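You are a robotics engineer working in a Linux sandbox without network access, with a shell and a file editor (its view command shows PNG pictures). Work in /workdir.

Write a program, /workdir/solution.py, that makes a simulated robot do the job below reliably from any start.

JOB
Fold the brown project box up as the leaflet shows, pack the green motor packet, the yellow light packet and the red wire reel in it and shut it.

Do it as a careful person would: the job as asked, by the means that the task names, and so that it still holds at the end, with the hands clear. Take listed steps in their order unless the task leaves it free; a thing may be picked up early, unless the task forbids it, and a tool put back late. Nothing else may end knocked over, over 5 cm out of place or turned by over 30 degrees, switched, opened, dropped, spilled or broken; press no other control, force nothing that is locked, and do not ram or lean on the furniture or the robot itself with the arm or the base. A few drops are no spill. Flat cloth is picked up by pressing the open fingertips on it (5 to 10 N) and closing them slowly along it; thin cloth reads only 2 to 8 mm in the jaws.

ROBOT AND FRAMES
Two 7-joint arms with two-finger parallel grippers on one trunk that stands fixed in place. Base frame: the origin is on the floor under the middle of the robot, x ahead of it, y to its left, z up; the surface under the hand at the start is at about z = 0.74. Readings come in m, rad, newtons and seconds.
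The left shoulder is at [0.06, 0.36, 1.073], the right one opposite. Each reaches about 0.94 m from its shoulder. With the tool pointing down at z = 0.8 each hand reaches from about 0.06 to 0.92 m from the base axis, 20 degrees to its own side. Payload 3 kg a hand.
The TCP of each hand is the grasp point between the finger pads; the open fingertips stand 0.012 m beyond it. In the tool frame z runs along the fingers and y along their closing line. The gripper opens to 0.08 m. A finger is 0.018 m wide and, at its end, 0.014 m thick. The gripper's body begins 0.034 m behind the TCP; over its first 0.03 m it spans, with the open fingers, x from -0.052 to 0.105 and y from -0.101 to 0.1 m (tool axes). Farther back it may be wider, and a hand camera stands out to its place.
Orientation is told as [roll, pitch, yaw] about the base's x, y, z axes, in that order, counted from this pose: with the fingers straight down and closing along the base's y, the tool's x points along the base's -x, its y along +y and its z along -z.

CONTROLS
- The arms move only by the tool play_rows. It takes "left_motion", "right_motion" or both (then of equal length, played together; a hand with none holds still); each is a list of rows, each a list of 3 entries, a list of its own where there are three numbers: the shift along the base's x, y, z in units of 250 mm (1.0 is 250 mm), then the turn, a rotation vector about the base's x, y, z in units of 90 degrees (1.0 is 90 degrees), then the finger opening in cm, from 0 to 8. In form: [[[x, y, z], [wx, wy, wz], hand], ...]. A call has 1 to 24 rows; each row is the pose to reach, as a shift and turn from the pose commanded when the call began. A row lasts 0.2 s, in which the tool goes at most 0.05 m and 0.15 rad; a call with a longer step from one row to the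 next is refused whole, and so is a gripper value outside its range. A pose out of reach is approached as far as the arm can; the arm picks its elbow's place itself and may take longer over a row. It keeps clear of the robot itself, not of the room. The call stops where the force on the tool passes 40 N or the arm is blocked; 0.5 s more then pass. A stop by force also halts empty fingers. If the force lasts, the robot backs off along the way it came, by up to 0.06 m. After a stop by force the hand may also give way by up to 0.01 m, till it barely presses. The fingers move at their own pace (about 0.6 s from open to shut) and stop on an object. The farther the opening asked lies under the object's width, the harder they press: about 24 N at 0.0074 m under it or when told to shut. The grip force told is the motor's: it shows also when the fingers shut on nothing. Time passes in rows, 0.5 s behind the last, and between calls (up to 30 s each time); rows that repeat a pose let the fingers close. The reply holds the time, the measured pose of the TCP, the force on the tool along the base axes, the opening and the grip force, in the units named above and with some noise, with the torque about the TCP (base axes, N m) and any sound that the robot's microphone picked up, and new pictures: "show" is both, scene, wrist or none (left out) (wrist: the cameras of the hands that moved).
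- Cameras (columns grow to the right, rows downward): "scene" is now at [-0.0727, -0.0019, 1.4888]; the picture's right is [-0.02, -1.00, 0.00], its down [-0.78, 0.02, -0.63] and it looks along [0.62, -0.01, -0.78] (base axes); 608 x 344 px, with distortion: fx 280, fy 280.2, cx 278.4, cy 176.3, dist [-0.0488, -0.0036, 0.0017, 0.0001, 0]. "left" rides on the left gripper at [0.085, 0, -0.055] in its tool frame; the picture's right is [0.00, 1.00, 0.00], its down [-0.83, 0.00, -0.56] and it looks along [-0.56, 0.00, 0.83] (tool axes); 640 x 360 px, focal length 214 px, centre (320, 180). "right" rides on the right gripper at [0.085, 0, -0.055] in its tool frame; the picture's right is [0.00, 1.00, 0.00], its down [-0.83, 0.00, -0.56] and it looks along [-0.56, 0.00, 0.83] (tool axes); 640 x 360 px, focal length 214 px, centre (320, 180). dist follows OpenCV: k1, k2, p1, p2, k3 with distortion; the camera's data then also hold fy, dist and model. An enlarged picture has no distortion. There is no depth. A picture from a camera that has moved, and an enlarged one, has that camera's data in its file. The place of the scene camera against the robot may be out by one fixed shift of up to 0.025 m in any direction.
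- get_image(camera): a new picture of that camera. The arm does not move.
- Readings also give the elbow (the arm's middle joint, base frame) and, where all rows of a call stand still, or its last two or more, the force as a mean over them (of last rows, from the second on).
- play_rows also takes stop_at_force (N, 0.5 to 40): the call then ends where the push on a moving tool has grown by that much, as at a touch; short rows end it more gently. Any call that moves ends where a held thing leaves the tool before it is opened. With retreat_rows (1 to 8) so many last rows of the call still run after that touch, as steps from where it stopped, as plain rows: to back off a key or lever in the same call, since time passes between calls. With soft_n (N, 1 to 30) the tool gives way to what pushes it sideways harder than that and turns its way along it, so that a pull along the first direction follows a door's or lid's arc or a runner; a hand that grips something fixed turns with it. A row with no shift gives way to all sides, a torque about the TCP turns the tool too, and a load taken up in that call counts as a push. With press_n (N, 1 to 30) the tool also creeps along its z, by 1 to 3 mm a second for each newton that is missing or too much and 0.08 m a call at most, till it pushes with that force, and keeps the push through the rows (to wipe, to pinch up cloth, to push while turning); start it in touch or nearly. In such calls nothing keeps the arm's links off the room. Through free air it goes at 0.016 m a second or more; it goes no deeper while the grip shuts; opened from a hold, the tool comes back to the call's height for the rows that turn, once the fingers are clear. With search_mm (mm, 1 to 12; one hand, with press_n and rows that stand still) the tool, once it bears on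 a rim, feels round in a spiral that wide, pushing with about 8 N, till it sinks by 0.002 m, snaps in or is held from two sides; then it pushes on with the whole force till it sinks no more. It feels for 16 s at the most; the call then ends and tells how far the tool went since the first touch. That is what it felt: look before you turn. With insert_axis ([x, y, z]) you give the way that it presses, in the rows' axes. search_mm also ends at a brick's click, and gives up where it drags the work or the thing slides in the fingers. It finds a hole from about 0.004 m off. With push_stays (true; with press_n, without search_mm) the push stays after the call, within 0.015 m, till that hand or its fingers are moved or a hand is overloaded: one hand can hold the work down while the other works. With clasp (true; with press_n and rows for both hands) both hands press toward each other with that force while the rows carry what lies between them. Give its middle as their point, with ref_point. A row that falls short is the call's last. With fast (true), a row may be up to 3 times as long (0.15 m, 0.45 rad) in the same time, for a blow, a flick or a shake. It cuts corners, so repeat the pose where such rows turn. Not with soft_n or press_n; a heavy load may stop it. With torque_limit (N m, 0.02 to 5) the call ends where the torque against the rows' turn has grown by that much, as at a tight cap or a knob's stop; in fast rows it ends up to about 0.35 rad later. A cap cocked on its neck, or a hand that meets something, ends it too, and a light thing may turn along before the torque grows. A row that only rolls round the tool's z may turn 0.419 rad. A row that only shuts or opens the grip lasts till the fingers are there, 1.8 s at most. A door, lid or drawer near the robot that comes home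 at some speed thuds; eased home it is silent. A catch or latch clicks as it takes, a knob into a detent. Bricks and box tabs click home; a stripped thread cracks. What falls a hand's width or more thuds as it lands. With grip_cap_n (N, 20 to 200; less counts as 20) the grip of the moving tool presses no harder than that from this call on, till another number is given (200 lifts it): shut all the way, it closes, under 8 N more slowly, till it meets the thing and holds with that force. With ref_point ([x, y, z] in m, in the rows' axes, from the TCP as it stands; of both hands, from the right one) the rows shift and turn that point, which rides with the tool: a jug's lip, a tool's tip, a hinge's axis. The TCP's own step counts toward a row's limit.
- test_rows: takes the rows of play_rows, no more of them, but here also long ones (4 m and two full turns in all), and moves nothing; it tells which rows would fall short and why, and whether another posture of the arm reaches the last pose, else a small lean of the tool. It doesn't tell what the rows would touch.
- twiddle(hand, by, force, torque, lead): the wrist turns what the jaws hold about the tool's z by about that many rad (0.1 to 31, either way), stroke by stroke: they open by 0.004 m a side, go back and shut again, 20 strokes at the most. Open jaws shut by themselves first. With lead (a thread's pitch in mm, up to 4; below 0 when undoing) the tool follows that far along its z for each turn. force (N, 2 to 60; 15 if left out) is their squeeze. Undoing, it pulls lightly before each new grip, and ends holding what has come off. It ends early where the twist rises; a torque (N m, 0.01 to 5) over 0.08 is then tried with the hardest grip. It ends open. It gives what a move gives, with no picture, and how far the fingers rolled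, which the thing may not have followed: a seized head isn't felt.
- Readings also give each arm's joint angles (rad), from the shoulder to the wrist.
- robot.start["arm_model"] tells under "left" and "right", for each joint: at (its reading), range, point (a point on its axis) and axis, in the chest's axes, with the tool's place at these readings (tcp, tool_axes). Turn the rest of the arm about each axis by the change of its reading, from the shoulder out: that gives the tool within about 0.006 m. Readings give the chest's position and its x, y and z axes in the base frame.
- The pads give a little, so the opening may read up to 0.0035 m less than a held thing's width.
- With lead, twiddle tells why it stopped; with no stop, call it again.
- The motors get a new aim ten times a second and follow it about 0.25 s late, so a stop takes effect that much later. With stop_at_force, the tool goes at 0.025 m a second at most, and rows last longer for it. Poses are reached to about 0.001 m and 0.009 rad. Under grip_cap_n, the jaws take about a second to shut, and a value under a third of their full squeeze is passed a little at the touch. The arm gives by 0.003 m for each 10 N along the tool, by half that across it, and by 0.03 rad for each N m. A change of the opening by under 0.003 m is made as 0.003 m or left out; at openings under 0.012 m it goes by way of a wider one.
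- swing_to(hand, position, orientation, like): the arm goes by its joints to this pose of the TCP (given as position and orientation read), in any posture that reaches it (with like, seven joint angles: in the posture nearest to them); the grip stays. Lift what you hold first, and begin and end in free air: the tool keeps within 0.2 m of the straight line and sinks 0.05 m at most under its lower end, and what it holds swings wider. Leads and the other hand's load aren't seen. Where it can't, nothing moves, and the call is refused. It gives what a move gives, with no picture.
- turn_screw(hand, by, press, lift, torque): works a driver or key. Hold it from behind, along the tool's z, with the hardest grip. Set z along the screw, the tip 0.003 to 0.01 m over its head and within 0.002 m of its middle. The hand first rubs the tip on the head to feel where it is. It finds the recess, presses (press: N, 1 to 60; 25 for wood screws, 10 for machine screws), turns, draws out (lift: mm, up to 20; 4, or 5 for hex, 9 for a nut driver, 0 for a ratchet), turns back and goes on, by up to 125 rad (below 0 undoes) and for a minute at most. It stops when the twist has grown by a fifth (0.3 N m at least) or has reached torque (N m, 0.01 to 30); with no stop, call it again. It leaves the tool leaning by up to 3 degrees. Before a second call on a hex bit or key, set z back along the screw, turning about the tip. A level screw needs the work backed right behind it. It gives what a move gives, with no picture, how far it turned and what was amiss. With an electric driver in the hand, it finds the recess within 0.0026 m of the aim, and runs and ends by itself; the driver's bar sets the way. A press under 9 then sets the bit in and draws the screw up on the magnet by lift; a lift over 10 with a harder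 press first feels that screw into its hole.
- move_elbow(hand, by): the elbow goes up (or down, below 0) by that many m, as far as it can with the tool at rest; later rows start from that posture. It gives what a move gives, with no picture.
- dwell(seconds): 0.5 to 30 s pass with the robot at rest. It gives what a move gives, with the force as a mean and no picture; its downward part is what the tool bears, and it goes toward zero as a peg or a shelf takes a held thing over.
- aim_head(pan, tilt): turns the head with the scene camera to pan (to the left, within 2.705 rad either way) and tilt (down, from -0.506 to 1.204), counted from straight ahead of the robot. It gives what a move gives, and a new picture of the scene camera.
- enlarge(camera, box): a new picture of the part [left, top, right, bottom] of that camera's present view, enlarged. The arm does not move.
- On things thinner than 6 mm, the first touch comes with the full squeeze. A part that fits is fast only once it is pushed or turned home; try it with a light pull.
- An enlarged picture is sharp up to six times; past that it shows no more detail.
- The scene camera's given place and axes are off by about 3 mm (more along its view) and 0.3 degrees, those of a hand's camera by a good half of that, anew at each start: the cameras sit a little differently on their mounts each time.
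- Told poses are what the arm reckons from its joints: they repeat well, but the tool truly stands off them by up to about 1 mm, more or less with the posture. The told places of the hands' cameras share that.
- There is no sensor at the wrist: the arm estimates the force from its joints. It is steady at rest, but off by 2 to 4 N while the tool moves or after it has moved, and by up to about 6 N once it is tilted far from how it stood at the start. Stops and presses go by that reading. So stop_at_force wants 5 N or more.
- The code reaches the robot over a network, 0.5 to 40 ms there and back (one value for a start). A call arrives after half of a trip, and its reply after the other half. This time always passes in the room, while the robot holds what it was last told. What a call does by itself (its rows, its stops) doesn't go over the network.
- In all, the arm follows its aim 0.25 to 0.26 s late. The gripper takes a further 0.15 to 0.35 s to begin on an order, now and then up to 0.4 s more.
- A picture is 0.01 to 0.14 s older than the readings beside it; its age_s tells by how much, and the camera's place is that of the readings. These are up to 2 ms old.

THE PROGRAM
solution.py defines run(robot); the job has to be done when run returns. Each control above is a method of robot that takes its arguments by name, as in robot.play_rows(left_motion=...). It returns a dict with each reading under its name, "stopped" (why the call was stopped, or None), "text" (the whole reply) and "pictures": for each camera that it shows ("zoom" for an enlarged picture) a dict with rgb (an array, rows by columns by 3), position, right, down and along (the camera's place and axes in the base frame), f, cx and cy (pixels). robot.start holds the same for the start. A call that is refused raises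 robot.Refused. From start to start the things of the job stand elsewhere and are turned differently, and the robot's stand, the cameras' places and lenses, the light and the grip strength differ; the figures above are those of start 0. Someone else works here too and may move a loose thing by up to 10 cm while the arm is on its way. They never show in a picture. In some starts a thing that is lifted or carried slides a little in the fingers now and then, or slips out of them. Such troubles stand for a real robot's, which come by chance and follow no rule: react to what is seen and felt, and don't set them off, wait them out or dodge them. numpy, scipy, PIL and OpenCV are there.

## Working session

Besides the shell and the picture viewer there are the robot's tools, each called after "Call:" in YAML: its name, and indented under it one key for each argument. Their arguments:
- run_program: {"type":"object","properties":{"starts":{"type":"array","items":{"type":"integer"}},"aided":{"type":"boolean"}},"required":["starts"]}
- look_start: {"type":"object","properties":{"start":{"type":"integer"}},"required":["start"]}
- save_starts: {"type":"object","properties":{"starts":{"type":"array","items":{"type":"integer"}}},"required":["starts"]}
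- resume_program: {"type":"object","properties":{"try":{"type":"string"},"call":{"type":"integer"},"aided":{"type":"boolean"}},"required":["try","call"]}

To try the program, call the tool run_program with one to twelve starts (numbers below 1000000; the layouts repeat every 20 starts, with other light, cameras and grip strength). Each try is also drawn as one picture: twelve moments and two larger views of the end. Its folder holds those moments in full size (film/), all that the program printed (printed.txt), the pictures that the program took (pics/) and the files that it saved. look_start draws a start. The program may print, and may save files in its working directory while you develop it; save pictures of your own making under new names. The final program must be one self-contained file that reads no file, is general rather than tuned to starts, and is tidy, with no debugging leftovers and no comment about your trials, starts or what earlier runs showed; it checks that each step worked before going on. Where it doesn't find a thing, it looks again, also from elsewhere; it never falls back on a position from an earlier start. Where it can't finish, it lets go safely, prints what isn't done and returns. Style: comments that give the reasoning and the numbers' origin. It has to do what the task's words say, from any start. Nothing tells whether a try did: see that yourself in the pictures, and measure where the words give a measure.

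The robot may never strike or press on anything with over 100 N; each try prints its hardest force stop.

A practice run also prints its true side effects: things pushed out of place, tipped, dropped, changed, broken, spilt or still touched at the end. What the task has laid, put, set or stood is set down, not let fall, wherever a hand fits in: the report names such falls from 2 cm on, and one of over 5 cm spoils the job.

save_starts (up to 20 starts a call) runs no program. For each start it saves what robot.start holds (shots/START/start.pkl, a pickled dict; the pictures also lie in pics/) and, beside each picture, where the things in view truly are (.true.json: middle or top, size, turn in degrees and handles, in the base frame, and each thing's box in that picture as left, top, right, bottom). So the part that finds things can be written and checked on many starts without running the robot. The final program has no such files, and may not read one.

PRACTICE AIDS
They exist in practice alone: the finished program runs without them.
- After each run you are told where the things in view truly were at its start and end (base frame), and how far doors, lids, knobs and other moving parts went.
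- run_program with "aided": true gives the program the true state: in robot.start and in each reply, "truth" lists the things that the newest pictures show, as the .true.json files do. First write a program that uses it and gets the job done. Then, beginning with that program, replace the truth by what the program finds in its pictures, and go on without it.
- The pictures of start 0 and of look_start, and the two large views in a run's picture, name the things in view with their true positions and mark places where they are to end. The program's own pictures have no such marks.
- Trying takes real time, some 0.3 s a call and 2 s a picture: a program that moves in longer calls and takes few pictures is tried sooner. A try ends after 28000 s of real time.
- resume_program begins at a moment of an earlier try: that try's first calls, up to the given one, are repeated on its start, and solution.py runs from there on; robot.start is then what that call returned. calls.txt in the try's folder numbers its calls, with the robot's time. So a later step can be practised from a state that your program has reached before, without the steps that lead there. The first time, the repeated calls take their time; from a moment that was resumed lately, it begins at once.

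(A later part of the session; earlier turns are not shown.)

Call:
run_program:
  starts: [4000,4002,4005,4007,4010,4011,4013,4014,4016,4018,4019,4039]
  aided: false

```text
start 4000: the program ran to its end; ended at 809 s after 422 calls; force stops 0; side effects: none; picture: runs/115_start4000/film.png
truly, at the start (base frame, m): brown project box middle [0.541, 0.001, 0.741], turned -74.0 degrees; green motor packet middle [0.624, 0.235, 0.75], turned -130.0 degrees; brown project box inside top [0.542, 0.002, 0.743], turned -74.0 degrees; yellow light packet middle [0.434, 0.17, 0.749], turned 28.0 degrees; red wire reel middle [0.583, -0.242, 0.75], turned 102.0 degrees; deck spacer middle [0.586, 0.52, 0.766], turned 90.0 degrees; brown project box right side middle [0.571, -0.105, 0.741], turned to 0.0 degrees (shut 90.0, open 0.0); brown project box right back ear middle [0.646, -0.084, 0.741], turned to 0.0 degrees (shut 90.0, open 0.0); brass thumb nut middle [0.526, 0.52, 0.754], turned 90.0 degrees; brown project box right front ear middle [0.494, -0.127, 0.741], turned to -0.0 degrees (shut 90.0, open 0.0); brown project box left back ear middle [0.585, 0.129, 0.741], turned to 0.0 degrees (shut 90.0, open 0.0); brown project box left lid wing middle [0.661, 0.14, 0.741], turned to 0.0 degrees (shut 90.0, open 0.0); rover battery middle [0.466, 0.527, 0.755], turned -90.0 degrees; deck spacer middle [0.586, 0.57, 0.766], turned 90.0 degrees; brown project box left side middle [0.51, 0.108, 0.741], turned to 0.0 degrees (shut 90.0, open 0.0); brown project box right lid wing middle [0.716, -0.053, 0.741], turned to 0.0 degrees (shut 90.0, open 0.0)
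truly, at the end (base frame, m): brown project box middle [0.522, -0.053, 0.741], turned 1.0 degrees; yellow light packet middle [0.486, -0.065, 0.752], turned -89.0 degrees; rover battery middle [0.466, 0.527, 0.755], turned -90.0 degrees; brass thumb nut middle [0.526, 0.52, 0.754], turned 90.0 degrees; deck spacer middle [0.586, 0.52, 0.766], turned 90.0 degrees; brass thumb nut middle [0.526, 0.57, 0.754], turned 90.0 degrees; rover battery middle [0.466, 0.595, 0.755], turned -90.0 degrees; rover parts board middle [0.521, 0.595, 0.752], turned -90.0 degrees; brown project box wall top middle [0.523, -0.106, 0.785], turned to 87.7 degrees (shut 90.0, open 0.0); brown project box left front ear middle [0.461, -0.107, 0.762], turned to 89.6 degrees (shut 90.0, open 0.0); brown project box front wall middle [0.523, -0.11, 0.763], turned to 89.4 degrees (shut 90.0, open 0.0); brown project box inner wall middle [0.523, -0.103, 0.764], turned to 92.6 degrees (shut 90.0, open 0.0); brown project box lid flap middle [0.523, -0.098, 0.767], turned to 85.3 degrees (shut 90.0, open 0.0); rover deck middle [0.706, 0.606, 0.763], turned 0.0 degrees; brown project box left side middle [0.434, -0.054, 0.763], turned to 91.5 degrees (shut 90.0, open 0.0); brown project box left lid wing middle [0.44, -0.049, 0.769], turned to 97.4 degrees (shut 90.0, open 0.0)
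truly, parts that move: brown project box right side turns from 90 (shut) to 0 (open) degrees: 0 at the start, 0 to 148.2 on the way, 91.5 at the end; brown project box right back ear turns from 90 (shut) to 0 (open) degrees: 0 at the start, -27.8 to 159.6 on the way, 89.4 at the end; brown project box right front ear turns from 90 (shut) to 0 (open) degrees: -0 at the start, -27.8 to 155.2 on the way, 89.6 at the end; brown project box left back ear turns from 90 (shut) to 0 (open) degrees: 0 at the start, -36 to 156.3 on the way, 89.4 at the end; brown project box left lid wing turns from 90 (shut) to 0 (open) degrees: 0 at the start, 0 to 164.4 on the way, 97.4 at the end; brown project box left side turns from 90 (shut) to 0 (open) degrees: 0 at the start, -0.5 to 150.3 on the way, 91.5 at the end; brown project box right lid wing turns from 90 (shut) to 0 (open) degrees: 0 at the start, -0.4 to 164 on the way, 97.1 at the end; brown project box left front ear turns from 90 (shut) to 0 (open) degrees: -0 at the start, -35.5 to 155.9 on the way, 89.6 at the end

start 4002: the program ran to its end; ended at 777 s after 410 calls; force stops 0; side effects: none; picture: runs/115_start4002/film.png
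truly, at the start (base frame, m): brown project box middle [0.468, -0.052, 0.741], turned -107.0 degrees; green motor packet middle [0.326, 0.183, 0.75], turned 102.0 degrees; brown project box inside top [0.47, -0.052, 0.743], turned -107.0 degrees; yellow light packet middle [0.558, 0.132, 0.749], turned -146.0 degrees; red wire reel middle [0.569, -0.362, 0.75], turned 73.0 degrees; brown project box left back ear middle [0.575, 0.031, 0.741], turned to 0.0 degrees (shut 90.0, open 0.0); brown project box left side middle [0.501, 0.054, 0.741], turned to 0.0 degrees (shut 90.0, open 0.0); deck spacer middle [0.486, 0.47, 0.766], turned 90.0 degrees; brown project box left lid wing middle [0.645, -0.002, 0.741], turned to 0.0 degrees (shut 90.0, open 0.0); brown project box left front ear middle [0.424, 0.077, 0.741], turned to -0.0 degrees (shut 90.0, open 0.0); brown project box right lid wing middle [0.586, -0.193, 0.741], turned to 0.0 degrees (shut 90.0, open 0.0); brown project box right back ear middle [0.51, -0.18, 0.741], turned to 0.0 degrees (shut 90.0, open 0.0); deck spacer middle [0.486, 0.52, 0.766], turned 90.0 degrees; brass thumb nut middle [0.426, 0.47, 0.754], turned 90.0 degrees; rover deck middle [0.606, 0.556, 0.763], turned 0.0 degrees; brown project box right side middle [0.436, -0.158, 0.741], turned to 0.0 degrees (shut 90.0, open 0.0)
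truly, at the end (base frame, m): brown project box middle [0.485, -0.094, 0.741], turned -3.0 degrees; green motor packet middle [0.521, -0.11, 0.753], turned 87.0 degrees; brown project box inside top [0.485, -0.092, 0.743], turned -3.0 degrees; yellow light packet middle [0.447, -0.105, 0.752], turned 87.0 degrees; deck spacer middle [0.486, 0.47, 0.766], turned 90.0 degrees; brass thumb nut middle [0.426, 0.47, 0.754], turned 90.0 degrees; deck spacer middle [0.486, 0.52, 0.766], turned 90.0 degrees; rover battery middle [0.366, 0.477, 0.755], turned -90.0 degrees; brass thumb nut middle [0.426, 0.52, 0.754], turned 90.0 degrees; rover parts board middle [0.421, 0.545, 0.752], turned -90.0 degrees; rover battery middle [0.366, 0.545, 0.755], turned -90.0 degrees; rover deck middle [0.606, 0.556, 0.763], turned 0.0 degrees; brown project box wall top middle [0.482, -0.148, 0.784], turned to 94.8 degrees (shut 90.0, open 0.0); deck rest middle [0.606, 0.555, 0.748], turned -90.0 degrees; brown project box front wall middle [0.482, -0.151, 0.763], turned to 89.4 degrees (shut 90.0, open 0.0); brown project box inner wall middle [0.482, -0.144, 0.763], turned to 84.2 degrees (shut 90.0, open 0.0)
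truly, parts that move: brown project box left back ear turns from 90 (shut) to 0 (open) degrees: 0 at the start, -35.3 to 166.4 on the way, 89.4 at the end; brown project box left side turns from 90 (shut) to 0 (open) degrees: 0 at the start, -0.4 to 150.1 on the way, 91.5 at the end; brown project box left lid wing turns from 90 (shut) to 0 (open) degrees: 0 at the start, 0 to 158.6 on the way, 93.6 at the end; brown project box left front ear turns from 90 (shut) to 0 (open) degrees: -0 at the start, -34.7 to 156.4 on the way, 89.6 at the end; brown project box right lid wing turns from 90 (shut) to 0 (open) degrees: 0 at the start, -0.1 to 161.8 on the way, 91.9 at the end; brown project box right back ear turns from 90 (shut) to 0 (open) degrees: 0 at the start, -32.3 to 155.9 on the way, 89.4 at the end; brown project box right side turns from 90 (shut) to 0 (open) degrees: 0 at the start, -0.1 to 149.4 on the way, 91.5 at the end; brown project box back wall turns from 90 (shut) to 0 (open) degrees: -0 at the start, -0.5 to 90.6 on the way, 86.6 at the end

start 4005: the program ran to its end; ended at 864 s after 458 calls; force stops 0; side effects: none; picture: runs/115_start4005/film.png
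truly, at the start (base frame, m): brown project box middle [0.471, -0.004, 0.741], turned 55.0 degrees; green motor packet middle [0.495, 0.273, 0.75], turned 129.0 degrees; brown project box inside top [0.469, -0.003, 0.743], turned 55.0 degrees; yellow light packet middle [0.59, 0.261, 0.749], turned 142.0 degrees; red wire reel middle [0.337, -0.161, 0.75], turned -162.0 degrees; brown project box right lid wing middle [0.403, 0.166, 0.741], turned to 0.0 degrees (shut 90.0, open 0.0); brown project box right back ear middle [0.471, 0.131, 0.741], turned to 0.0 degrees (shut 90.0, open 0.0); brown project box right side middle [0.534, 0.086, 0.741], turned to 0.0 degrees (shut 90.0, open 0.0); brown project box lid middle [0.347, 0.083, 0.741], turned to -0.0 degrees (shut 90.0, open 0.0); brown project box inner wall middle [0.575, -0.078, 0.741], turned to -0.0 degrees (shut 90.0, open 0.0); brown project box lid flap middle [0.291, 0.123, 0.741], turned to 0.0 degrees (shut 90.0, open 0.0); brown project box left front ear middle [0.472, -0.141, 0.741], turned to -0.0 degrees (shut 90.0, open 0.0); brown project box wall top middle [0.555, -0.064, 0.741], turned to -0.0 degrees (shut 90.0, open 0.0); brown project box back wall middle [0.407, 0.041, 0.741], turned to -0.0 degrees (shut 90.0, open 0.0); brown project box front wall middle [0.535, -0.049, 0.741], turned to -0.0 degrees (shut 90.0, open 0.0); brown project box right front ear middle [0.6, 0.04, 0.741], turned to -0.0 degrees (shut 90.0, open 0.0)
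truly, at the end (base frame, m): brown project box middle [0.464, -0.122, 0.741], turned 1.0 degrees; green motor packet middle [0.502, -0.135, 0.753], turned 91.0 degrees; yellow light packet middle [0.428, -0.135, 0.752], turned 91.0 degrees; brown project box wall top middle [0.465, -0.176, 0.784], turned to 93.2 degrees (shut 90.0, open 0.0); deck spacer middle [0.486, 0.62, 0.766], turned 90.0 degrees; brown project box front wall middle [0.465, -0.179, 0.763], turned to 89.3 degrees (shut 90.0, open 0.0); brass thumb nut middle [0.426, 0.62, 0.754], turned 90.0 degrees; brown project box inner wall middle [0.465, -0.172, 0.763], turned to 85.8 degrees (shut 90.0, open 0.0); brown project box lid flap middle [0.465, -0.167, 0.767], turned to 86.3 degrees (shut 90.0, open 0.0); brown project box right front ear middle [0.527, -0.175, 0.763], turned to 89.6 degrees (shut 90.0, open 0.0); rover battery middle [0.366, 0.627, 0.755], turned -90.0 degrees; brown project box lid middle [0.464, -0.115, 0.784], turned to 93.1 degrees (shut 90.0, open 0.0); deck spacer middle [0.486, 0.67, 0.766], turned 90.0 degrees; brass thumb nut middle [0.426, 0.67, 0.754], turned 90.0 degrees; brown project box left lid wing middle [0.381, -0.119, 0.769], turned to 95.6 degrees (shut 90.0, open 0.0); brown project box left side middle [0.376, -0.124, 0.763], turned to 91.5 degrees (shut 90.0, open 0.0)
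truly, parts that move: brown project box right lid wing turns from 90 (shut) to 0 (open) degrees: 0 at the start, 0 to 160.5 on the way, 94.8 at the end; brown project box right back ear turns from 90 (shut) to 0 (open) degrees: 0 at the start, -28.7 to 155.9 on the way, 89.4 at the end; brown project box right side turns from 90 (shut) to 0 (open) degrees: 0 at the start, 0 to 148.5 on the way, 90.7 at the end; brown project box lid turns from 90 (shut) to 0 (open) degrees: -0 at the start, -0 to 93.1 on the way, 93.1 at the end; brown project box inner wall turns from 90 (shut) to 0 (open) degrees: -0 at the start, -0.2 to 104 on the way, 85.8 at the end; brown project box lid flap turns from 90 (shut) to 0 (open) degrees: 0 at the start, 0 to 95.9 on the way, 86.3 at the end; brown project box left front ear turns from 90 (shut) to 0 (open) degrees: -0 at the start, -34.4 to 155.8 on the way, 89.6 at the end; brown project box wall top turns from 90 (shut) to 0 (open) degrees: -0 at the start, -0.5 to 98.1 on the way, 93.2 at the end

start 4007: the program ran to its end; ended at 835 s after 434 calls; force stops 0; side effects: none; picture: runs/115_start4007/film.png
truly, at the start (base frame, m): brown project box middle [0.42, 0.014, 0.741], turned -104.0 degrees; green motor packet middle [0.549, 0.368, 0.75], turned -177.0 degrees; brown project box inside top [0.422, 0.013, 0.743], turned -104.0 degrees; yellow light packet middle [0.501, 0.242, 0.749], turned 142.0 degrees; red wire reel middle [0.34, -0.207, 0.75], turned -74.0 degrees; brown project box right lid wing middle [0.545, -0.121, 0.741], turned to 0.0 degrees (shut 90.0, open 0.0); brown project box right back ear middle [0.468, -0.112, 0.741], turned to 0.0 degrees (shut 90.0, open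 0.0); brown project box lid middle [0.567, -0.024, 0.741], turned to -0.0 degrees (shut 90.0, open 0.0); brown project box back wall middle [0.496, -0.006, 0.741], turned to -0.0 degrees (shut 90.0, open 0.0); brown project box lid flap middle [0.633, -0.041, 0.741], turned to 0.0 degrees (shut 90.0, open 0.0); brown project box right side middle [0.393, -0.094, 0.741], turned to 0.0 degrees (shut 90.0, open 0.0); brown project box left lid wing middle [0.594, 0.072, 0.741], turned to 0.0 degrees (shut 90.0, open 0.0); brown project box left back ear middle [0.523, 0.101, 0.741], turned to 0.0 degrees (shut 90.0, open 0.0); brown project box right front ear middle [0.315, -0.073, 0.741], turned to -0.0 degrees (shut 90.0, open 0.0); brown project box front wall middle [0.345, 0.033, 0.741], turned to -0.0 degrees (shut 90.0, open 0.0); brown project box left side middle [0.448, 0.121, 0.741], turned to 0.0 degrees (shut 90.0, open 0.0)
truly, at the end (base frame, m): brown project box middle [0.517, -0.056, 0.741], turned 1.0 degrees; yellow light packet middle [0.48, -0.069, 0.752], turned 91.0 degrees; deck spacer middle [0.486, 0.57, 0.766], turned 90.0 degrees; brass thumb nut middle [0.426, 0.57, 0.754], turned 90.0 degrees; rover battery middle [0.366, 0.577, 0.755], turned -90.0 degrees; deck spacer middle [0.486, 0.62, 0.766], turned 90.0 degrees; brass thumb nut middle [0.426, 0.62, 0.754], turned 90.0 degrees; rover parts board middle [0.421, 0.645, 0.752], turned -90.0 degrees; rover battery middle [0.366, 0.645, 0.755], turned -90.0 degrees; brown project box wall top middle [0.518, -0.109, 0.784], turned to 90.8 degrees (shut 90.0, open 0.0); brown project box left front ear middle [0.456, -0.11, 0.763], turned to 89.5 degrees (shut 90.0, open 0.0); brown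 project box front wall middle [0.518, -0.113, 0.763], turned to 89.3 degrees (shut 90.0, open 0.0); brown project box inner wall middle [0.517, -0.106, 0.763], turned to 88.4 degrees (shut 90.0, open 0.0); rover deck middle [0.606, 0.656, 0.763], turned 0.0 degrees; brown project box lid flap middle [0.517, -0.101, 0.767], turned to 86.2 degrees (shut 90.0, open 0.0); brown project box left side middle [0.428, -0.058, 0.763], turned to 90.2 degrees (shut 90.0, open 0.0)
truly, parts that move: brown project box right lid wing turns from 90 (shut) to 0 (open) degrees: 0 at the start, -0.3 to 159.5 on the way, 94.1 at the end; brown project box right back ear turns from 90 (shut) to 0 (open) degrees: 0 at the start, -29.9 to 154.9 on the way, 89.4 at the end; brown project box lid turns from 90 (shut) to 0 (open) degrees: -0 at the start, -0.1 to 93.1 on the way, 93 at the end; brown project box back wall turns from 90 (shut) to 0 (open) degrees: -0 at the start, -0.2 to 90.6 on the way, 86.6 at the end; brown project box lid flap turns from 90 (shut) to 0 (open) degrees: 0 at the start, 0 to 94.5 on the way, 86.2 at the end; brown project box right side turns from 90 (shut) to 0 (open) degrees: 0 at the start, 0 to 148.8 on the way, 91.5 at the end; brown project box left lid wing turns from 90 (shut) to 0 (open) degrees: 0 at the start, -0.4 to 162.1 on the way, 91.5 at the end; brown project box left back ear turns from 90 (shut) to 0 (open) degrees: 0 at the start, -27.8 to 159 on the way, 89.3 at the end
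Not yet able to raise the front wall.

start 4010: the program ran to its end; ended at 859 s after 479 calls; force stops 0; side effects: none; picture: runs/115_start4010/film.png
truly, at the start (base frame, m): brown project box middle [0.451, -0.045, 0.741], turned 61.0 degrees; green motor packet middle [0.404, 0.215, 0.75], turned 106.0 degrees; brown project box inside top [0.449, -0.044, 0.743], turned 61.0 degrees; yellow light packet middle [0.536, 0.211, 0.749], turned -65.0 degrees; red wire reel middle [0.496, -0.288, 0.75], turned -26.0 degrees; brown project box left front ear middle [0.468, -0.18, 0.741], turned to -0.0 degrees (shut 90.0, open 0.0); brown project box wall top middle [0.541, -0.095, 0.741], turned to -0.0 degrees (shut 90.0, open 0.0); brown project box left side middle [0.398, -0.142, 0.741], turned to 0.0 degrees (shut 90.0, open 0.0); brown project box front wall middle [0.52, -0.083, 0.741], turned to -0.0 degrees (shut 90.0, open 0.0); brown project box inner wall middle [0.563, -0.106, 0.741], turned to -0.0 degrees (shut 90.0, open 0.0); brown project box left back ear middle [0.33, -0.104, 0.741], turned to 0.0 degrees (shut 90.0, open 0.0); brown project box back wall middle [0.382, -0.007, 0.741], turned to -0.0 degrees (shut 90.0, open 0.0); brown project box right front ear middle [0.575, 0.013, 0.741], turned to -0.0 degrees (shut 90.0, open 0.0); box leaflet middle [0.784, -0.19, 0.873], turned -100.0 degrees; brown project box right side middle [0.504, 0.052, 0.741], turned to 0.0 degrees (shut 90.0, open 0.0); brown project box left lid wing middle [0.268, -0.058, 0.741], turned to 0.0 degrees (shut 90.0, open 0.0)
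truly, at the end (base frame, m): brown project box middle [0.451, -0.113, 0.741], turned -3.0 degrees; yellow light packet middle [0.415, -0.125, 0.752], turned -93.0 degrees; deck spacer middle [0.486, 0.47, 0.766], turned 90.0 degrees; brass thumb nut middle [0.426, 0.47, 0.754], turned 90.0 degrees; deck spacer middle [0.486, 0.52, 0.766], turned 90.0 degrees; rover battery middle [0.366, 0.477, 0.755], turned -90.0 degrees; brass thumb nut middle [0.426, 0.52, 0.754], turned 90.0 degrees; rover parts board middle [0.421, 0.545, 0.752], turned -90.0 degrees; rover battery middle [0.366, 0.545, 0.755], turned -90.0 degrees; brown project box wall top middle [0.448, -0.167, 0.784], turned to 95.0 degrees (shut 90.0, open 0.0); rover deck middle [0.606, 0.556, 0.763], turned 0.0 degrees; brown project box front wall middle [0.448, -0.17, 0.763], turned to 89.4 degrees (shut 90.0, open 0.0); brown project box inner wall middle [0.448, -0.163, 0.763], turned to 84.1 degrees (shut 90.0, open 0.0); brown project box lid flap middle [0.448, -0.158, 0.767], turned to 86.2 degrees (shut 90.0, open 0.0); brown project box right front ear middle [0.509, -0.17, 0.762], turned to 89.6 degrees (shut 90.0, open 0.0); brown project box left front ear middle [0.387, -0.163, 0.762], turned to 89.6 degrees (shut 90.0, open 0.0)
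truly, parts that move: brown project box left front ear turns from 90 (shut) to 0 (open) degrees: -0 at the start, -38.7 to 156.4 on the way, 89.6 at the end; brown project box wall top turns from 90 (shut) to 0 (open) degrees: -0 at the start, -0.4 to 98 on the way, 95 at the end; brown project box left side turns from 90 (shut) to 0 (open) degrees: 0 at the start, -0.2 to 151.1 on the way, 91.5 at the end; brown project box front wall turns from 90 (shut) to 0 (open) degrees: -0 at the start, -0 to 90.6 on the way, 89.4 at the end; brown project box inner wall turns from 90 (shut) to 0 (open) degrees: -0 at the start, -0.2 to 108.3 on the way, 84.1 at the end; brown project box left back ear turns from 90 (shut) to 0 (open) degrees: 0 at the start, -39.2 to 155.4 on the way, 89.4 at the end; brown project box back wall turns from 90 (shut) to 0 (open) degrees: -0 at the start, -0.6 to 90.6 on the way, 86.7 at the end; brown project box right front ear turns from 90 (shut) to 0 (open) degrees: -0 at the start, -30.3 to 154.8 on the way, 89.6 at the end
While trying to bring the things round to the right: the fingers missed the green motor packet.

start 4011: the program ran to its end; ended at 825 s after 422 calls; force stops 0; side effects: none; picture: runs/115_start4011/film.png
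truly, at the start (base frame, m): brown project box middle [0.507, 0.056, 0.741], turned 112.0 degrees; green motor packet middle [0.378, 0.315, 0.75], turned -119.0 degrees; brown project box inside top [0.506, 0.055, 0.743], turned 112.0 degrees; yellow light packet middle [0.497, 0.263, 0.749], turned 3.0 degrees; red wire reel middle [0.389, -0.191, 0.75], turned 129.0 degrees; brown project box left side middle [0.549, -0.047, 0.741], turned to 0.0 degrees (shut 90.0, open 0.0); deck spacer middle [0.486, 0.57, 0.766], turned 90.0 degrees; brown project box left front ear middle [0.623, -0.016, 0.741], turned to -0.0 degrees (shut 90.0, open 0.0); brown project box left back ear middle [0.477, -0.076, 0.741], turned to 0.0 degrees (shut 90.0, open 0.0); brass thumb nut middle [0.426, 0.57, 0.754], turned 90.0 degrees; deck spacer middle [0.486, 0.62, 0.766], turned 90.0 degrees; brown project box left lid wing middle [0.402, -0.094, 0.741], turned to 0.0 degrees (shut 90.0, open 0.0); brown project box right front ear middle [0.54, 0.188, 0.741], turned to -0.0 degrees (shut 90.0, open 0.0); brass thumb nut middle [0.426, 0.62, 0.754], turned 90.0 degrees; rover battery middle [0.366, 0.577, 0.755], turned -90.0 degrees; rover deck middle [0.606, 0.656, 0.763], turned 0.0 degrees
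truly, at the end (base frame, m): brown project box middle [0.496, -0.082, 0.741], turned 3.0 degrees; brown project box inside top [0.496, -0.08, 0.743], turned 3.0 degrees; yellow light packet middle [0.461, -0.096, 0.752], turned -87.0 degrees; deck spacer middle [0.486, 0.57, 0.766], turned 90.0 degrees; brass thumb nut middle [0.426, 0.57, 0.754], turned 90.0 degrees; rover battery middle [0.366, 0.577, 0.755], turned -90.0 degrees; deck spacer middle [0.486, 0.62, 0.766], turned 90.0 degrees; brass thumb nut middle [0.426, 0.62, 0.754], turned 90.0 degrees; brown project box wall top middle [0.499, -0.135, 0.784], turned to 94.8 degrees (shut 90.0, open 0.0); brown project box left front ear middle [0.438, -0.138, 0.762], turned to 89.6 degrees (shut 90.0, open 0.0); rover parts board middle [0.421, 0.645, 0.752], turned -90.0 degrees; brown project box front wall middle [0.499, -0.139, 0.763], turned to 89.4 degrees (shut 90.0, open 0.0); rover battery middle [0.366, 0.645, 0.755], turned -90.0 degrees; brown project box inner wall middle [0.499, -0.131, 0.763], turned to 84.2 degrees (shut 90.0, open 0.0); brown project box lid flap middle [0.498, -0.127, 0.767], turned to 86.3 degrees (shut 90.0, open 0.0); rover deck middle [0.606, 0.656, 0.763], turned 0.0 degrees
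truly, parts that move: brown project box left side turns from 90 (shut) to 0 (open) degrees: 0 at the start, -0.4 to 150.1 on the way, 91.5 at the end; brown project box left front ear turns from 90 (shut) to 0 (open) degrees: -0 at the start, -34.9 to 156 on the way, 89.6 at the end; brown project box left back ear turns from 90 (shut) to 0 (open) degrees: 0 at the start, -35.5 to 155.7 on the way, 89.4 at the end; brown project box left lid wing turns from 90 (shut) to 0 (open) degrees: 0 at the start, 0 to 163.4 on the way, 94.1 at the end; brown project box right front ear turns from 90 (shut) to 0 (open) degrees: -0 at the start, -27 to 155.6 on the way, 89.5 at the end; brown project box right side turns from 90 (shut) to 0 (open) degrees: 0 at the start, 0 to 147.7 on the way, 89.8 at the end; brown project box right back ear turns from 90 (shut) to 0 (open) degrees: 0 at the start, -27.5 to 156.8 on the way, 89.3 at the end; brown project box back wall turns from 90 (shut) to 0 (open) degrees: -0 at the start, -0.4 to 90.6 on the way, 86.5 at the end
Not yet able to fold the far wing.

start 4013: the program ran to its end; ended at 825 s after 441 calls; force stops 0; side effects: none; picture: runs/115_start4013/film.png
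truly, at the start (base frame, m): brown project box middle [0.618, -0.073, 0.741], turned -113.0 degrees; green motor packet middle [0.517, 0.216, 0.75], turned 1.0 degrees; brown project box inside top [0.619, -0.074, 0.743], turned -113.0 degrees; yellow light packet middle [0.687, 0.155, 0.749], turned -54.0 degrees; red wire reel middle [0.437, -0.214, 0.75], turned -43.0 degrees; brown project box right side middle [0.574, -0.175, 0.741], turned to 0.0 degrees (shut 90.0, open 0.0); brown project box right back ear middle [0.645, -0.205, 0.741], turned to 0.0 degrees (shut 90.0, open 0.0); brown project box right front ear middle [0.5, -0.142, 0.741], turned to -0.0 degrees (shut 90.0, open 0.0); brown project box right lid wing middle [0.719, -0.226, 0.741], turned to 0.0 degrees (shut 90.0, open 0.0); brown project box left front ear middle [0.588, 0.06, 0.741], turned to -0.0 degrees (shut 90.0, open 0.0); brown project box back wall middle [0.689, -0.104, 0.741], turned to -0.0 degrees (shut 90.0, open 0.0); brown project box front wall middle [0.546, -0.042, 0.741], turned to -0.0 degrees (shut 90.0, open 0.0); brown project box inner wall middle [0.501, -0.022, 0.741], turned to 0.0 degrees (shut 90.0, open 0.0); brown project box wall top middle [0.523, -0.032, 0.741], turned to -0.0 degrees (shut 90.0, open 0.0); brown project box lid middle [0.756, -0.133, 0.741], turned to -0.0 degrees (shut 90.0, open 0.0); brown project box left side middle [0.662, 0.028, 0.741], turned to 0.0 degrees (shut 90.0, open 0.0)
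truly, at the end (base frame, m): brown project box middle [0.523, -0.052, 0.741], turned 6.0 degrees; green motor packet middle [0.563, -0.062, 0.753], turned -83.0 degrees; yellow light packet middle [0.489, -0.069, 0.752], turned -83.0 degrees; rover battery middle [0.466, 0.477, 0.755], turned -90.0 degrees; brass thumb nut middle [0.526, 0.47, 0.754], turned 90.0 degrees; deck spacer middle [0.586, 0.47, 0.766], turned 90.0 degrees; brass thumb nut middle [0.526, 0.52, 0.754], turned 90.0 degrees; rover battery middle [0.466, 0.545, 0.755], turned -90.0 degrees; deck spacer middle [0.586, 0.52, 0.766], turned 90.0 degrees; rover parts board middle [0.521, 0.545, 0.752], turned -90.0 degrees; brown project box wall top middle [0.529, -0.105, 0.784], turned to 91.9 degrees (shut 90.0, open 0.0); brown project box front wall middle [0.529, -0.108, 0.763], turned to 89.3 degrees (shut 90.0, open 0.0); rover deck middle [0.706, 0.556, 0.763], turned 0.0 degrees; brown project box inner wall middle [0.528, -0.101, 0.763], turned to 87.1 degrees (shut 90.0, open 0.0); brown project box lid flap middle [0.528, -0.097, 0.767], turned to 86.3 degrees (shut 90.0, open 0.0); deck rest middle [0.706, 0.555, 0.748], turned -90.0 degrees
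truly, parts that move: brown project box right side turns from 90 (shut) to 0 (open) degrees: 0 at the start, 0 to 148.1 on the way, 90.5 at the end; brown project box right back ear turns from 90 (shut) to 0 (open) degrees: 0 at the start, -27.8 to 156.4 on the way, 89.3 at the end; brown project box right front ear turns from 90 (shut) to 0 (open) degrees: -0 at the start, -27.8 to 155.6 on the way, 89.6 at the end; brown project box right lid wing turns from 90 (shut) to 0 (open) degrees: 0 at the start, 0 to 159.9 on the way, 94.5 at the end; brown project box left front ear turns from 90 (shut) to 0 (open) degrees: -0 at the start, -33.5 to 159.2 on the way, 89.6 at the end; brown project box back wall turns from 90 (shut) to 0 (open) degrees: -0 at the start, -0.4 to 90.6 on the way, 86.6 at the end; brown project box front wall turns from 90 (shut) to 0 (open) degrees: -0 at the start, -0 to 90.6 on the way, 89.3 at the end; brown project box inner wall turns from 90 (shut) to 0 (open) degrees: 0 at the start, -0.2 to 104.7 on the way, 87.1 at the end

start 4014: the program ran to its end; ended at 944 s after 546 calls; force stops 3, the hardest at 40 N; side effects: none; picture: runs/115_start4014/film.png
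truly, at the start (base frame, m): brown project box middle [0.587, -0.111, 0.741], turned -59.0 degrees; green motor packet middle [0.581, 0.103, 0.75], turned 152.0 degrees; brown project box inside top [0.589, -0.11, 0.743], turned -59.0 degrees; yellow light packet middle [0.777, 0.112, 0.749], turned 101.0 degrees; red wire reel middle [0.563, -0.325, 0.75], turned -111.0 degrees; brown project box inner wall middle [0.478, -0.178, 0.741], turned to 0.0 degrees (shut 90.0, open 0.0); brown project box wall top middle [0.499, -0.165, 0.741], turned to -0.0 degrees (shut 90.0, open 0.0); brown project box right front ear middle [0.576, -0.247, 0.741], turned to -0.0 degrees (shut 90.0, open 0.0); brown project box front wall middle [0.52, -0.152, 0.741], turned to -0.0 degrees (shut 90.0, open 0.0); brown project box left front ear middle [0.461, -0.059, 0.741], turned to -0.0 degrees (shut 90.0, open 0.0); brown project box right side middle [0.644, -0.206, 0.741], turned to 0.0 degrees (shut 90.0, open 0.0); brown project box left lid wing middle [0.667, 0.054, 0.741], turned to 0.0 degrees (shut 90.0, open 0.0); brown project box left back ear middle [0.596, 0.023, 0.741], turned to 0.0 degrees (shut 90.0, open 0.0); brown project box left side middle [0.53, -0.017, 0.741], turned to 0.0 degrees (shut 90.0, open 0.0); brown project box lid middle [0.716, -0.033, 0.741], turned to -0.0 degrees (shut 90.0, open 0.0); brown project box right back ear middle [0.711, -0.166, 0.741], turned to 0.0 degrees (shut 90.0, open 0.0)
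truly, at the end (base frame, m): brown project box middle [0.541, -0.04, 0.741], turned 1.0 degrees; green motor packet middle [0.575, -0.054, 0.753], turned 91.0 degrees; brown project box inside top [0.541, -0.039, 0.743], turned 1.0 degrees; yellow light packet middle [0.504, -0.057, 0.752], turned 91.0 degrees; red wire reel middle [0.54, -0.009, 0.753], turned -154.0 degrees; rover battery middle [0.466, 0.477, 0.755], turned -90.0 degrees; brass thumb nut middle [0.526, 0.47, 0.754], turned 90.0 degrees; deck spacer middle [0.586, 0.47, 0.766], turned 90.0 degrees; brass thumb nut middle [0.526, 0.52, 0.754], turned 90.0 degrees; rover battery middle [0.466, 0.545, 0.755], turned -90.0 degrees; deck spacer middle [0.586, 0.52, 0.766], turned 90.0 degrees; rover parts board middle [0.521, 0.545, 0.752], turned -90.0 degrees; rover deck middle [0.706, 0.556, 0.763], turned 0.0 degrees; brown project box wall top middle [0.542, -0.094, 0.785], turned to 87.3 degrees (shut 90.0, open 0.0); brown project box left front ear middle [0.48, -0.095, 0.763], turned to 89.5 degrees (shut 90.0, open 0.0); brown project box front wall middle [0.542, -0.097, 0.763], turned to 89.4 degrees (shut 90.0, open 0.0)
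truly, parts that move: brown project box inner wall turns from 90 (shut) to 0 (open) degrees: 0 at the start, -1.4 to 108.3 on the way, 93.3 at the end; brown project box wall top turns from 90 (shut) to 0 (open) degrees: -0 at the start, -0.1 to 98.8 on the way, 87.3 at the end; brown project box right front ear turns from 90 (shut) to 0 (open) degrees: -0 at the start, -32.5 to 158.7 on the way, 89.6 at the end; brown project box front wall turns from 90 (shut) to 0 (open) degrees: -0 at the start, -0 to 90.8 on the way, 89.4 at the end; brown project box left front ear turns from 90 (shut) to 0 (open) degrees: -0 at the start, -37.4 to 154.2 on the way, 89.5 at the end; brown project box right side turns from 90 (shut) to 0 (open) degrees: 0 at the start, 0 to 149.6 on the way, 91.5 at the end; brown project box left lid wing turns from 90 (shut) to 0 (open) degrees: 0 at the start, 0 to 164 on the way, 96.9 at the end; brown project box left back ear turns from 90 (shut) to 0 (open) degrees: 0 at the start, -37.9 to 158.3 on the way, 89.3 at the end
While trying to fold the near side: stopped in row 9 (right hand): the force on the tool passed its limit at 40 N (the readings are from after the stop); the commanded pose is now the measured one.
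Not yet able to raise the front wall.
While trying to raise the front wall: stopped in row 8 (right hand): the force on the tool passed its limit at 40 N (the readings are from after the stop); the commanded pose is now the measured one.
While trying to raise the front wall: stopped in row 8 (right hand): the force on the tool passed its limit at 40 N (the readings are from after the stop); the commanded pose is now the measured one.

start 4016: the program ran to its end; ended at 841 s after 456 calls; force stops 0; side effects: none; picture: runs/115_start4016/film.png
truly, at the start (base frame, m): brown project box middle [0.428, -0.052, 0.741], turned -81.0 degrees; green motor packet middle [0.332, 0.134, 0.75], turned -93.0 degrees; brown project box inside top [0.43, -0.051, 0.743], turned -81.0 degrees; yellow light packet middle [0.48, 0.144, 0.749], turned 69.0 degrees; red wire reel middle [0.433, -0.294, 0.75], turned 100.0 degrees; brown project box left back ear middle [0.487, 0.07, 0.741], turned to 0.0 degrees (shut 90.0, open 0.0); brown project box left lid wing middle [0.564, 0.071, 0.741], turned to 0.0 degrees (shut 90.0, open 0.0); brown project box left side middle [0.41, 0.058, 0.741], turned to 0.0 degrees (shut 90.0, open 0.0); brown project box left front ear middle [0.331, 0.045, 0.741], turned to -0.0 degrees (shut 90.0, open 0.0); brown project box back wall middle [0.505, -0.039, 0.741], turned to -0.0 degrees (shut 90.0, open 0.0); brown project box lid middle [0.577, -0.028, 0.741], turned to -0.0 degrees (shut 90.0, open 0.0); brown project box right back ear middle [0.522, -0.148, 0.741], turned to 0.0 degrees (shut 90.0, open 0.0); brown project box right lid wing middle [0.595, -0.126, 0.741], turned to 0.0 degrees (shut 90.0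, open 0.0); brown project box lid flap middle [0.645, -0.017, 0.741], turned to 0.0 degrees (shut 90.0, open 0.0); brown project box right side middle [0.445, -0.161, 0.741], turned to 0.0 degrees (shut 90.0, open 0.0); deck spacer middle [0.436, 0.47, 0.766], turned 90.0 degrees
truly, at the end (base frame, m): brown project box middle [0.479, -0.093, 0.741], turned 2.0 degrees; brown project box inside top [0.479, -0.091, 0.743], turned 2.0 degrees; yellow light packet middle [0.443, -0.107, 0.752], turned 92.0 degrees; red wire reel middle [0.478, -0.06, 0.753], turned 57.0 degrees; deck spacer middle [0.436, 0.47, 0.766], turned 90.0 degrees; deck spacer middle [0.436, 0.52, 0.766], turned 90.0 degrees; brass thumb nut middle [0.376, 0.47, 0.754], turned 90.0 degrees; brass thumb nut middle [0.376, 0.52, 0.754], turned 90.0 degrees; rover battery middle [0.316, 0.477, 0.755], turned -90.0 degrees; rover parts board middle [0.371, 0.545, 0.752], turned -90.0 degrees; rover deck middle [0.556, 0.556, 0.763], turned 0.0 degrees; deck rest middle [0.556, 0.555, 0.748], turned -90.0 degrees; rover battery middle [0.316, 0.545, 0.755], turned -90.0 degrees; brown project box wall top middle [0.481, -0.146, 0.785], turned to 88.3 degrees (shut 90.0, open 0.0); brown project box front wall middle [0.481, -0.149, 0.763], turned to 89.4 degrees (shut 90.0, open 0.0); brown project box inner wall middle [0.481, -0.143, 0.764], turned to 91.8 degrees (shut 90.0, open 0.0)
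truly, parts that move: brown project box left back ear turns from 90 (shut) to 0 (open) degrees: 0 at the start, -27.8 to 156 on the way, 89.2 at the end; brown project box left lid wing turns from 90 (shut) to 0 (open) degrees: 0 at the start, -0.1 to 161.4 on the way, 95.2 at the end; brown project box left side turns from 90 (shut) to 0 (open) degrees: 0 at the start, -0.4 to 148.1 on the way, 89.1 at the end; brown project box left front ear turns from 90 (shut) to 0 (open) degrees: -0 at the start, -27.8 to 154.5 on the way, 89.5 at the end; brown project box back wall turns from 90 (shut) to 0 (open) degrees: -0 at the start, -0.4 to 90.6 on the way, 86.6 at the end; brown project box lid turns from 90 (shut) to 0 (open) degrees: -0 at the start, -0 to 92.9 on the way, 92.9 at the end; brown project box right back ear turns from 90 (shut) to 0 (open) degrees: 0 at the start, -37.1 to 154.7 on the way, 89.4 at the end; brown project box right lid wing turns from 90 (shut) to 0 (open) degrees: 0 at the start, -0.2 to 162.9 on the way, 96.4 at the end

start 4018: the program ran to its end; ended at 828 s after 436 calls; force stops 0; side effects: none; picture: runs/115_start4018/film.png
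truly, at the start (base frame, m): brown project box middle [0.492, -0.184, 0.741], turned -65.0 degrees; green motor packet middle [0.589, 0.126, 0.75], turned 34.0 degrees; brown project box inside top [0.493, -0.183, 0.743], turned -65.0 degrees; yellow light packet middle [0.428, 0.066, 0.749], turned 24.0 degrees; red wire reel middle [0.591, -0.352, 0.75], turned 22.0 degrees; brown project box left back ear middle [0.515, -0.051, 0.741], turned to 0.0 degrees (shut 90.0, open 0.0); brown project box left lid wing middle [0.588, -0.028, 0.741], turned to 0.0 degrees (shut 90.0, open 0.0); brown project box left side middle [0.445, -0.084, 0.741], turned to 0.0 degrees (shut 90.0, open 0.0); brown project box right front ear middle [0.466, -0.318, 0.741], turned to -0.0 degrees (shut 90.0, open 0.0); brown project box inner wall middle [0.376, -0.238, 0.741], turned to 0.0 degrees (shut 90.0, open 0.0); brown project box wall top middle [0.398, -0.227, 0.741], turned to -0.0 degrees (shut 90.0, open 0.0); brown project box front wall middle [0.421, -0.217, 0.741], turned to -0.0 degrees (shut 90.0, open 0.0); brown project box right side middle [0.538, -0.284, 0.741], turned to 0.0 degrees (shut 90.0, open 0.0); brown project box lid middle [0.629, -0.12, 0.741], turned to -0.0 degrees (shut 90.0, open 0.0); brown project box back wall middle [0.562, -0.151, 0.741], turned to -0.0 degrees (shut 90.0, open 0.0); brown project box left front ear middle [0.372, -0.118, 0.741], turned to -0.0 degrees (shut 90.0, open 0.0)
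truly, at the end (base frame, m): brown project box middle [0.53, -0.062, 0.741], turned 1.0 degrees; brown project box inside top [0.53, -0.06, 0.743], turned 1.0 degrees; yellow light packet middle [0.495, -0.075, 0.752], turned -88.0 degrees; brass thumb nut middle [0.476, 0.42, 0.754], turned 90.0 degrees; rover battery middle [0.416, 0.427, 0.755], turned -90.0 degrees; deck spacer middle [0.536, 0.42, 0.766], turned 90.0 degrees; brass thumb nut middle [0.476, 0.47, 0.754], turned 90.0 degrees; deck spacer middle [0.536, 0.47, 0.766], turned 90.0 degrees; rover battery middle [0.416, 0.495, 0.755], turned -90.0 degrees; rover parts board middle [0.471, 0.495, 0.752], turned -90.0 degrees; rover deck middle [0.656, 0.506, 0.763], turned 0.0 degrees; deck rest middle [0.656, 0.505, 0.748], turned -90.0 degrees; brown project box wall top middle [0.532, -0.115, 0.785], turned to 85.8 degrees (shut 90.0, open 0.0); brown project box left front ear middle [0.47, -0.117, 0.762], turned to 89.6 degrees (shut 90.0, open 0.0); brown project box front wall middle [0.532, -0.119, 0.763], turned to 89.4 degrees (shut 90.0, open 0.0); brown project box inner wall middle [0.532, -0.112, 0.764], turned to 94.8 degrees (shut 90.0, open 0.0)
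truly, parts that move: brown project box left back ear turns from 90 (shut) to 0 (open) degrees: 0 at the start, -27.8 to 154.8 on the way, 89.4 at the end; brown project box left lid wing turns from 90 (shut) to 0 (open) degrees: 0 at the start, 0 to 160.9 on the way, 95.3 at the end; brown project box left side turns from 90 (shut) to 0 (open) degrees: 0 at the start, 0 to 148.2 on the way, 91.5 at the end; brown project box right front ear turns from 90 (shut) to 0 (open) degrees: -0 at the start, -26.3 to 156 on the way, 89.5 at the end; brown project box inner wall turns from 90 (shut) to 0 (open) degrees: 0 at the start, 0 to 108.1 on the way, 94.8 at the end; brown project box wall top turns from 90 (shut) to 0 (open) degrees: -0 at the start, -0.2 to 97.9 on the way, 85.8 at the end; brown project box front wall turns from 90 (shut) to 0 (open) degrees: -0 at the start, -0 to 90.6 on the way, 89.4 at the end; brown project box right side turns from 90 (shut) to 0 (open) degrees: 0 at the start, 0 to 147.4 on the way, 89.4 at the end

start 4019: the program ran to its end; ended at 928 s after 504 calls; force stops 1, the hardest at 40 N; side effects: none; picture: runs/115_start4019/film.png
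truly, at the start (base frame, m): brown project box middle [0.478, 0.084, 0.741], turned 110.0 degrees; green motor packet middle [0.38, 0.276, 0.75], turned 41.0 degrees; brown project box inside top [0.476, 0.083, 0.743], turned 110.0 degrees; yellow light packet middle [0.567, 0.345, 0.749], turned -97.0 degrees; red wire reel middle [0.452, -0.148, 0.75], turned 160.0 degrees; brown project box left back ear middle [0.442, -0.046, 0.741], turned to 0.0 degrees (shut 90.0, open 0.0); brown project box left side middle [0.515, -0.02, 0.741], turned to 0.0 degrees (shut 90.0, open 0.0); brown project box right front ear middle [0.516, 0.215, 0.741], turned to -0.0 degrees (shut 90.0, open 0.0); brown project box right side middle [0.44, 0.188, 0.741], turned to 0.0 degrees (shut 90.0, open 0.0); brown project box left lid wing middle [0.366, -0.062, 0.741], turned to 0.0 degrees (shut 90.0, open 0.0); brown project box left front ear middle [0.59, 0.007, 0.741], turned to -0.0 degrees (shut 90.0, open 0.0); brown project box right back ear middle [0.367, 0.162, 0.741], turned to 0.0 degrees (shut 90.0, open 0.0); brown project box back wall middle [0.404, 0.058, 0.741], turned to -0.0 degrees (shut 90.0, open 0.0); box leaflet middle [0.781, 0.015, 0.873], turned -104.0 degrees; brown project box lid middle [0.335, 0.033, 0.741], turned to -0.0 degrees (shut 90.0, open 0.0); deck spacer middle [0.486, 0.62, 0.766], turned 90.0 degrees
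truly, at the end (base frame, m): brown project box middle [0.409, -0.149, 0.741], turned 2.0 degrees; green motor packet middle [0.447, -0.159, 0.753], turned -88.0 degrees; brown project box inside top [0.409, -0.147, 0.743], turned 2.0 degrees; yellow light packet middle [0.372, -0.162, 0.752], turned -88.0 degrees; red wire reel middle [0.408, -0.115, 0.753], turned 118.0 degrees; brown project box wall top middle [0.411, -0.202, 0.785], turned to 87.8 degrees (shut 90.0, open 0.0); brown project box front wall middle [0.411, -0.205, 0.763], turned to 89.4 degrees (shut 90.0, open 0.0); brown project box inner wall middle [0.411, -0.199, 0.764], turned to 92.8 degrees (shut 90.0, open 0.0); brown project box lid flap middle [0.411, -0.194, 0.767], turned to 85.0 degrees (shut 90.0, open 0.0); deck spacer middle [0.486, 0.62, 0.766], turned 90.0 degrees; brass thumb nut middle [0.426, 0.62, 0.754], turned 90.0 degrees; brown project box lid middle [0.409, -0.141, 0.785], turned to 92.9 degrees (shut 90.0, open 0.0); rover battery middle [0.366, 0.627, 0.755], turned -90.0 degrees; brown project box right lid wing middle [0.492, -0.141, 0.769], turned to 96.4 degrees (shut 90.0, open 0.0); brown project box right side middle [0.498, -0.145, 0.763], turned to 90.6 degrees (shut 90.0, open 0.0); deck spacer middle [0.486, 0.67, 0.766], turned 90.0 degrees
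truly, parts that move: brown project box left back ear turns from 90 (shut) to 0 (open) degrees: 0 at the start, -34.1 to 158 on the way, 89.4 at the end; brown project box left side turns from 90 (shut) to 0 (open) degrees: 0 at the start, 0 to 149.8 on the way, 91.4 at the end; brown project box right front ear turns from 90 (shut) to 0 (open) degrees: -0 at the start, -34.1 to 154.7 on the way, 89.6 at the end; brown project box right side turns from 90 (shut) to 0 (open) degrees: 0 at the start, 0 to 150 on the way, 90.6 at the end; brown project box left lid wing turns from 90 (shut) to 0 (open) degrees: 0 at the start, 0 to 163.3 on the way, 96.7 at the end; brown project box left front ear turns from 90 (shut) to 0 (open) degrees: -0 at the start, -33.6 to 154.1 on the way, 89.6 at the end; brown project box right back ear turns from 90 (shut) to 0 (open) degrees: 0 at the start, -34.7 to 155.7 on the way, 89.4 at the end; brown project box back wall turns from 90 (shut) to 0 (open) degrees: -0 at the start, -0.4 to 90.6 on the way, 87.1 at the end
While trying to turn the blank: the left hand fell short of its aim.
While trying to raise the back wall: stopped in row 3 (right hand): the force on the tool passed its limit at 40 N (the readings are from after the stop); the commanded pose is now the measured one.

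start 4039: the program ran to its end; ended at 901 s after 471 calls; force stops 0; side effects: none; picture: runs/115_start4039/film.png
truly, at the start (base frame, m): brown project box middle [0.478, 0.084, 0.741], turned 110.0 degrees; green motor packet middle [0.38, 0.276, 0.75], turned 41.0 degrees; brown project box inside top [0.476, 0.083, 0.743], turned 110.0 degrees; yellow light packet middle [0.567, 0.345, 0.749], turned -97.0 degrees; red wire reel middle [0.452, -0.148, 0.75], turned 160.0 degrees; brown project box left side middle [0.515, -0.02, 0.741], turned to 0.0 degrees (shut 90.0, open 0.0); brown project box left front ear middle [0.59, 0.007, 0.741], turned to -0.0 degrees (shut 90.0, open 0.0); brown project box left back ear middle [0.442, -0.046, 0.741], turned to 0.0 degrees (shut 90.0, open 0.0); brown project box left lid wing middle [0.366, -0.062, 0.741], turned to 0.0 degrees (shut 90.0, open 0.0); box leaflet middle [0.781, 0.015, 0.873], turned -104.0 degrees; brown project box front wall middle [0.551, 0.11, 0.741], turned to -0.0 degrees (shut 90.0, open 0.0); brown project box back wall middle [0.404, 0.058, 0.741], turned to -0.0 degrees (shut 90.0, open 0.0); brown project box wall top middle [0.575, 0.119, 0.741], turned to -0.0 degrees (shut 90.0, open 0.0); brown project box inner wall middle [0.598, 0.127, 0.741], turned to -0.0 degrees (shut 90.0, open 0.0); brown project box right side middle [0.44, 0.188, 0.741], turned to 0.0 degrees (shut 90.0, open 0.0); brown project box right front ear middle [0.516, 0.215, 0.741], turned to -0.0 degrees (shut 90.0, open 0.0)
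truly, at the end (base frame, m): brown project box middle [0.41, -0.145, 0.741], turned 1.0 degrees; brown project box inside top [0.41, -0.144, 0.743], turned 1.0 degrees; yellow light packet middle [0.374, -0.159, 0.752], turned -89.0 degrees; brown project box wall top middle [0.41, -0.199, 0.784], turned to 94.8 degrees (shut 90.0, open 0.0); brown project box front wall middle [0.41, -0.202, 0.763], turned to 89.4 degrees (shut 90.0, open 0.0); brown project box inner wall middle [0.41, -0.195, 0.763], turned to 84.2 degrees (shut 90.0, open 0.0); brown project box lid flap middle [0.41, -0.191, 0.767], turned to 86.2 degrees (shut 90.0, open 0.0); deck spacer middle [0.486, 0.62, 0.766], turned 90.0 degrees; brass thumb nut middle [0.426, 0.62, 0.754], turned 90.0 degrees; brown project box lid middle [0.41, -0.138, 0.784], turned to 93.2 degrees (shut 90.0, open 0.0); rover battery middle [0.366, 0.627, 0.755], turned -90.0 degrees; brown project box right lid wing middle [0.493, -0.14, 0.769], turned to 95.7 degrees (shut 90.0, open 0.0); brown project box right side middle [0.498, -0.144, 0.763], turned to 91.4 degrees (shut 90.0, open 0.0); deck spacer middle [0.486, 0.67, 0.766], turned 90.0 degrees; brass thumb nut middle [0.426, 0.67, 0.754], turned 90.0 degrees; brown project box left lid wing middle [0.327, -0.142, 0.769], turned to 96.3 degrees (shut 90.0, open 0.0)
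truly, parts that move: brown project box left side turns from 90 (shut) to 0 (open) degrees: 0 at the start, 0 to 151.1 on the way, 91.5 at the end; brown project box left front ear turns from 90 (shut) to 0 (open) degrees: -0 at the start, -38.7 to 159.2 on the way, 89.6 at the end; brown project box left back ear turns from 90 (shut) to 0 (open) degrees: 0 at the start, -39.2 to 154.8 on the way, 89.4 at the end; brown project box left lid wing turns from 90 (shut) to 0 (open) degrees: 0 at the start, -0.2 to 162.7 on the way, 96.3 at the end; brown project box front wall turns from 90 (shut) to 0 (open) degrees: -0 at the start, -0 to 90.6 on the way, 89.4 at the end; brown project box back wall turns from 90 (shut) to 0 (open) degrees: -0 at the start, -0.5 to 90.6 on the way, 86.5 at the end; brown project box wall top turns from 90 (shut) to 0 (open) degrees: -0 at the start, -0.5 to 98.2 on the way, 94.8 at the end; brown project box inner wall turns from 90 (shut) to 0 (open) degrees: -0 at the start, -0.2 to 105.3 on the way, 84.2 at the end
Not yet able to fold the far wing.
```

```bash
cd /workdir && cat dev/ends.py && python3 dev/ends.py 115 && python3 dev/ends.py 111; ls runs/115_start4014; for s in runs/115_*; do echo $s; cat $s/printed.txt; done
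```

```text
import sys, glob, os
from PIL import Image, ImageDraw
run=sys.argv[1]
ds=sorted(glob.glob('/workdir/runs/%s_*'%run))
W,H=320,181
sheet=Image.new('RGB',(W*4,H*((len(ds)+1)//2)))
for i,d in enumerate(ds):
    z=sorted(glob.glob(d+'/pics/*_zoom.png'),key=lambda f:int(os.path.basename(f).split('_')[0]))
    for j,f in enumerate((z[-6],z[-1])):
        im=Image.open(f).convert('RGB'); w,h=im.size
        if j==0: im=im.crop((w*.2,h*.2,w*.8,h*.8))
        im=im.resize((W,H),Image.LANCZOS)
        ImageDraw.Draw(im).text((3,3),d.split('start')[-1]+' '+os.path.basename(f),fill=(255,255,0))
        sheet.paste(im,(W*(2*(i%2)+j),H*(i//2)))
sheet.save('/workdir/dev/ends_%s.png'%run)
calls.txt
film
film.png
pics
printed.txt
solution.py
runs/115_start4000
runs/115_start4002
runs/115_start4005
runs/115_start4007
Not yet able to raise the front wall.
runs/115_start4010
While trying to bring the things round to the right: the fingers missed the green motor packet.
runs/115_start4011
Not yet able to fold the far wing.
runs/115_start4013
runs/115_start4014
While trying to fold the near side: stopped in row 9 (right hand): the force on the tool passed its limit at 40 N (the readings are from after the stop); the commanded pose is now the measured one.
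Not yet able to raise the front wall.
While trying to raise the front wall: stopped in row 8 (right hand): the force on the tool passed its limit at 40 N (the readings are from after the stop); the commanded pose is now the measured one.
While trying to raise the front wall: stopped in row 8 (right hand): the force on the tool passed its limit at 40 N (the readings are from after the stop); the commanded pose is now the measured one.
runs/115_start4016
runs/115_start4018
runs/115_start4019
While trying to turn the blank: the left hand fell short of its aim.
While trying to raise the back wall: stopped in row 3 (right hand): the force on the tool passed its limit at 40 N (the readings are from after the stop); the commanded pose is now the measured one.
runs/115_start4039
Not yet able to fold the far wing.
```

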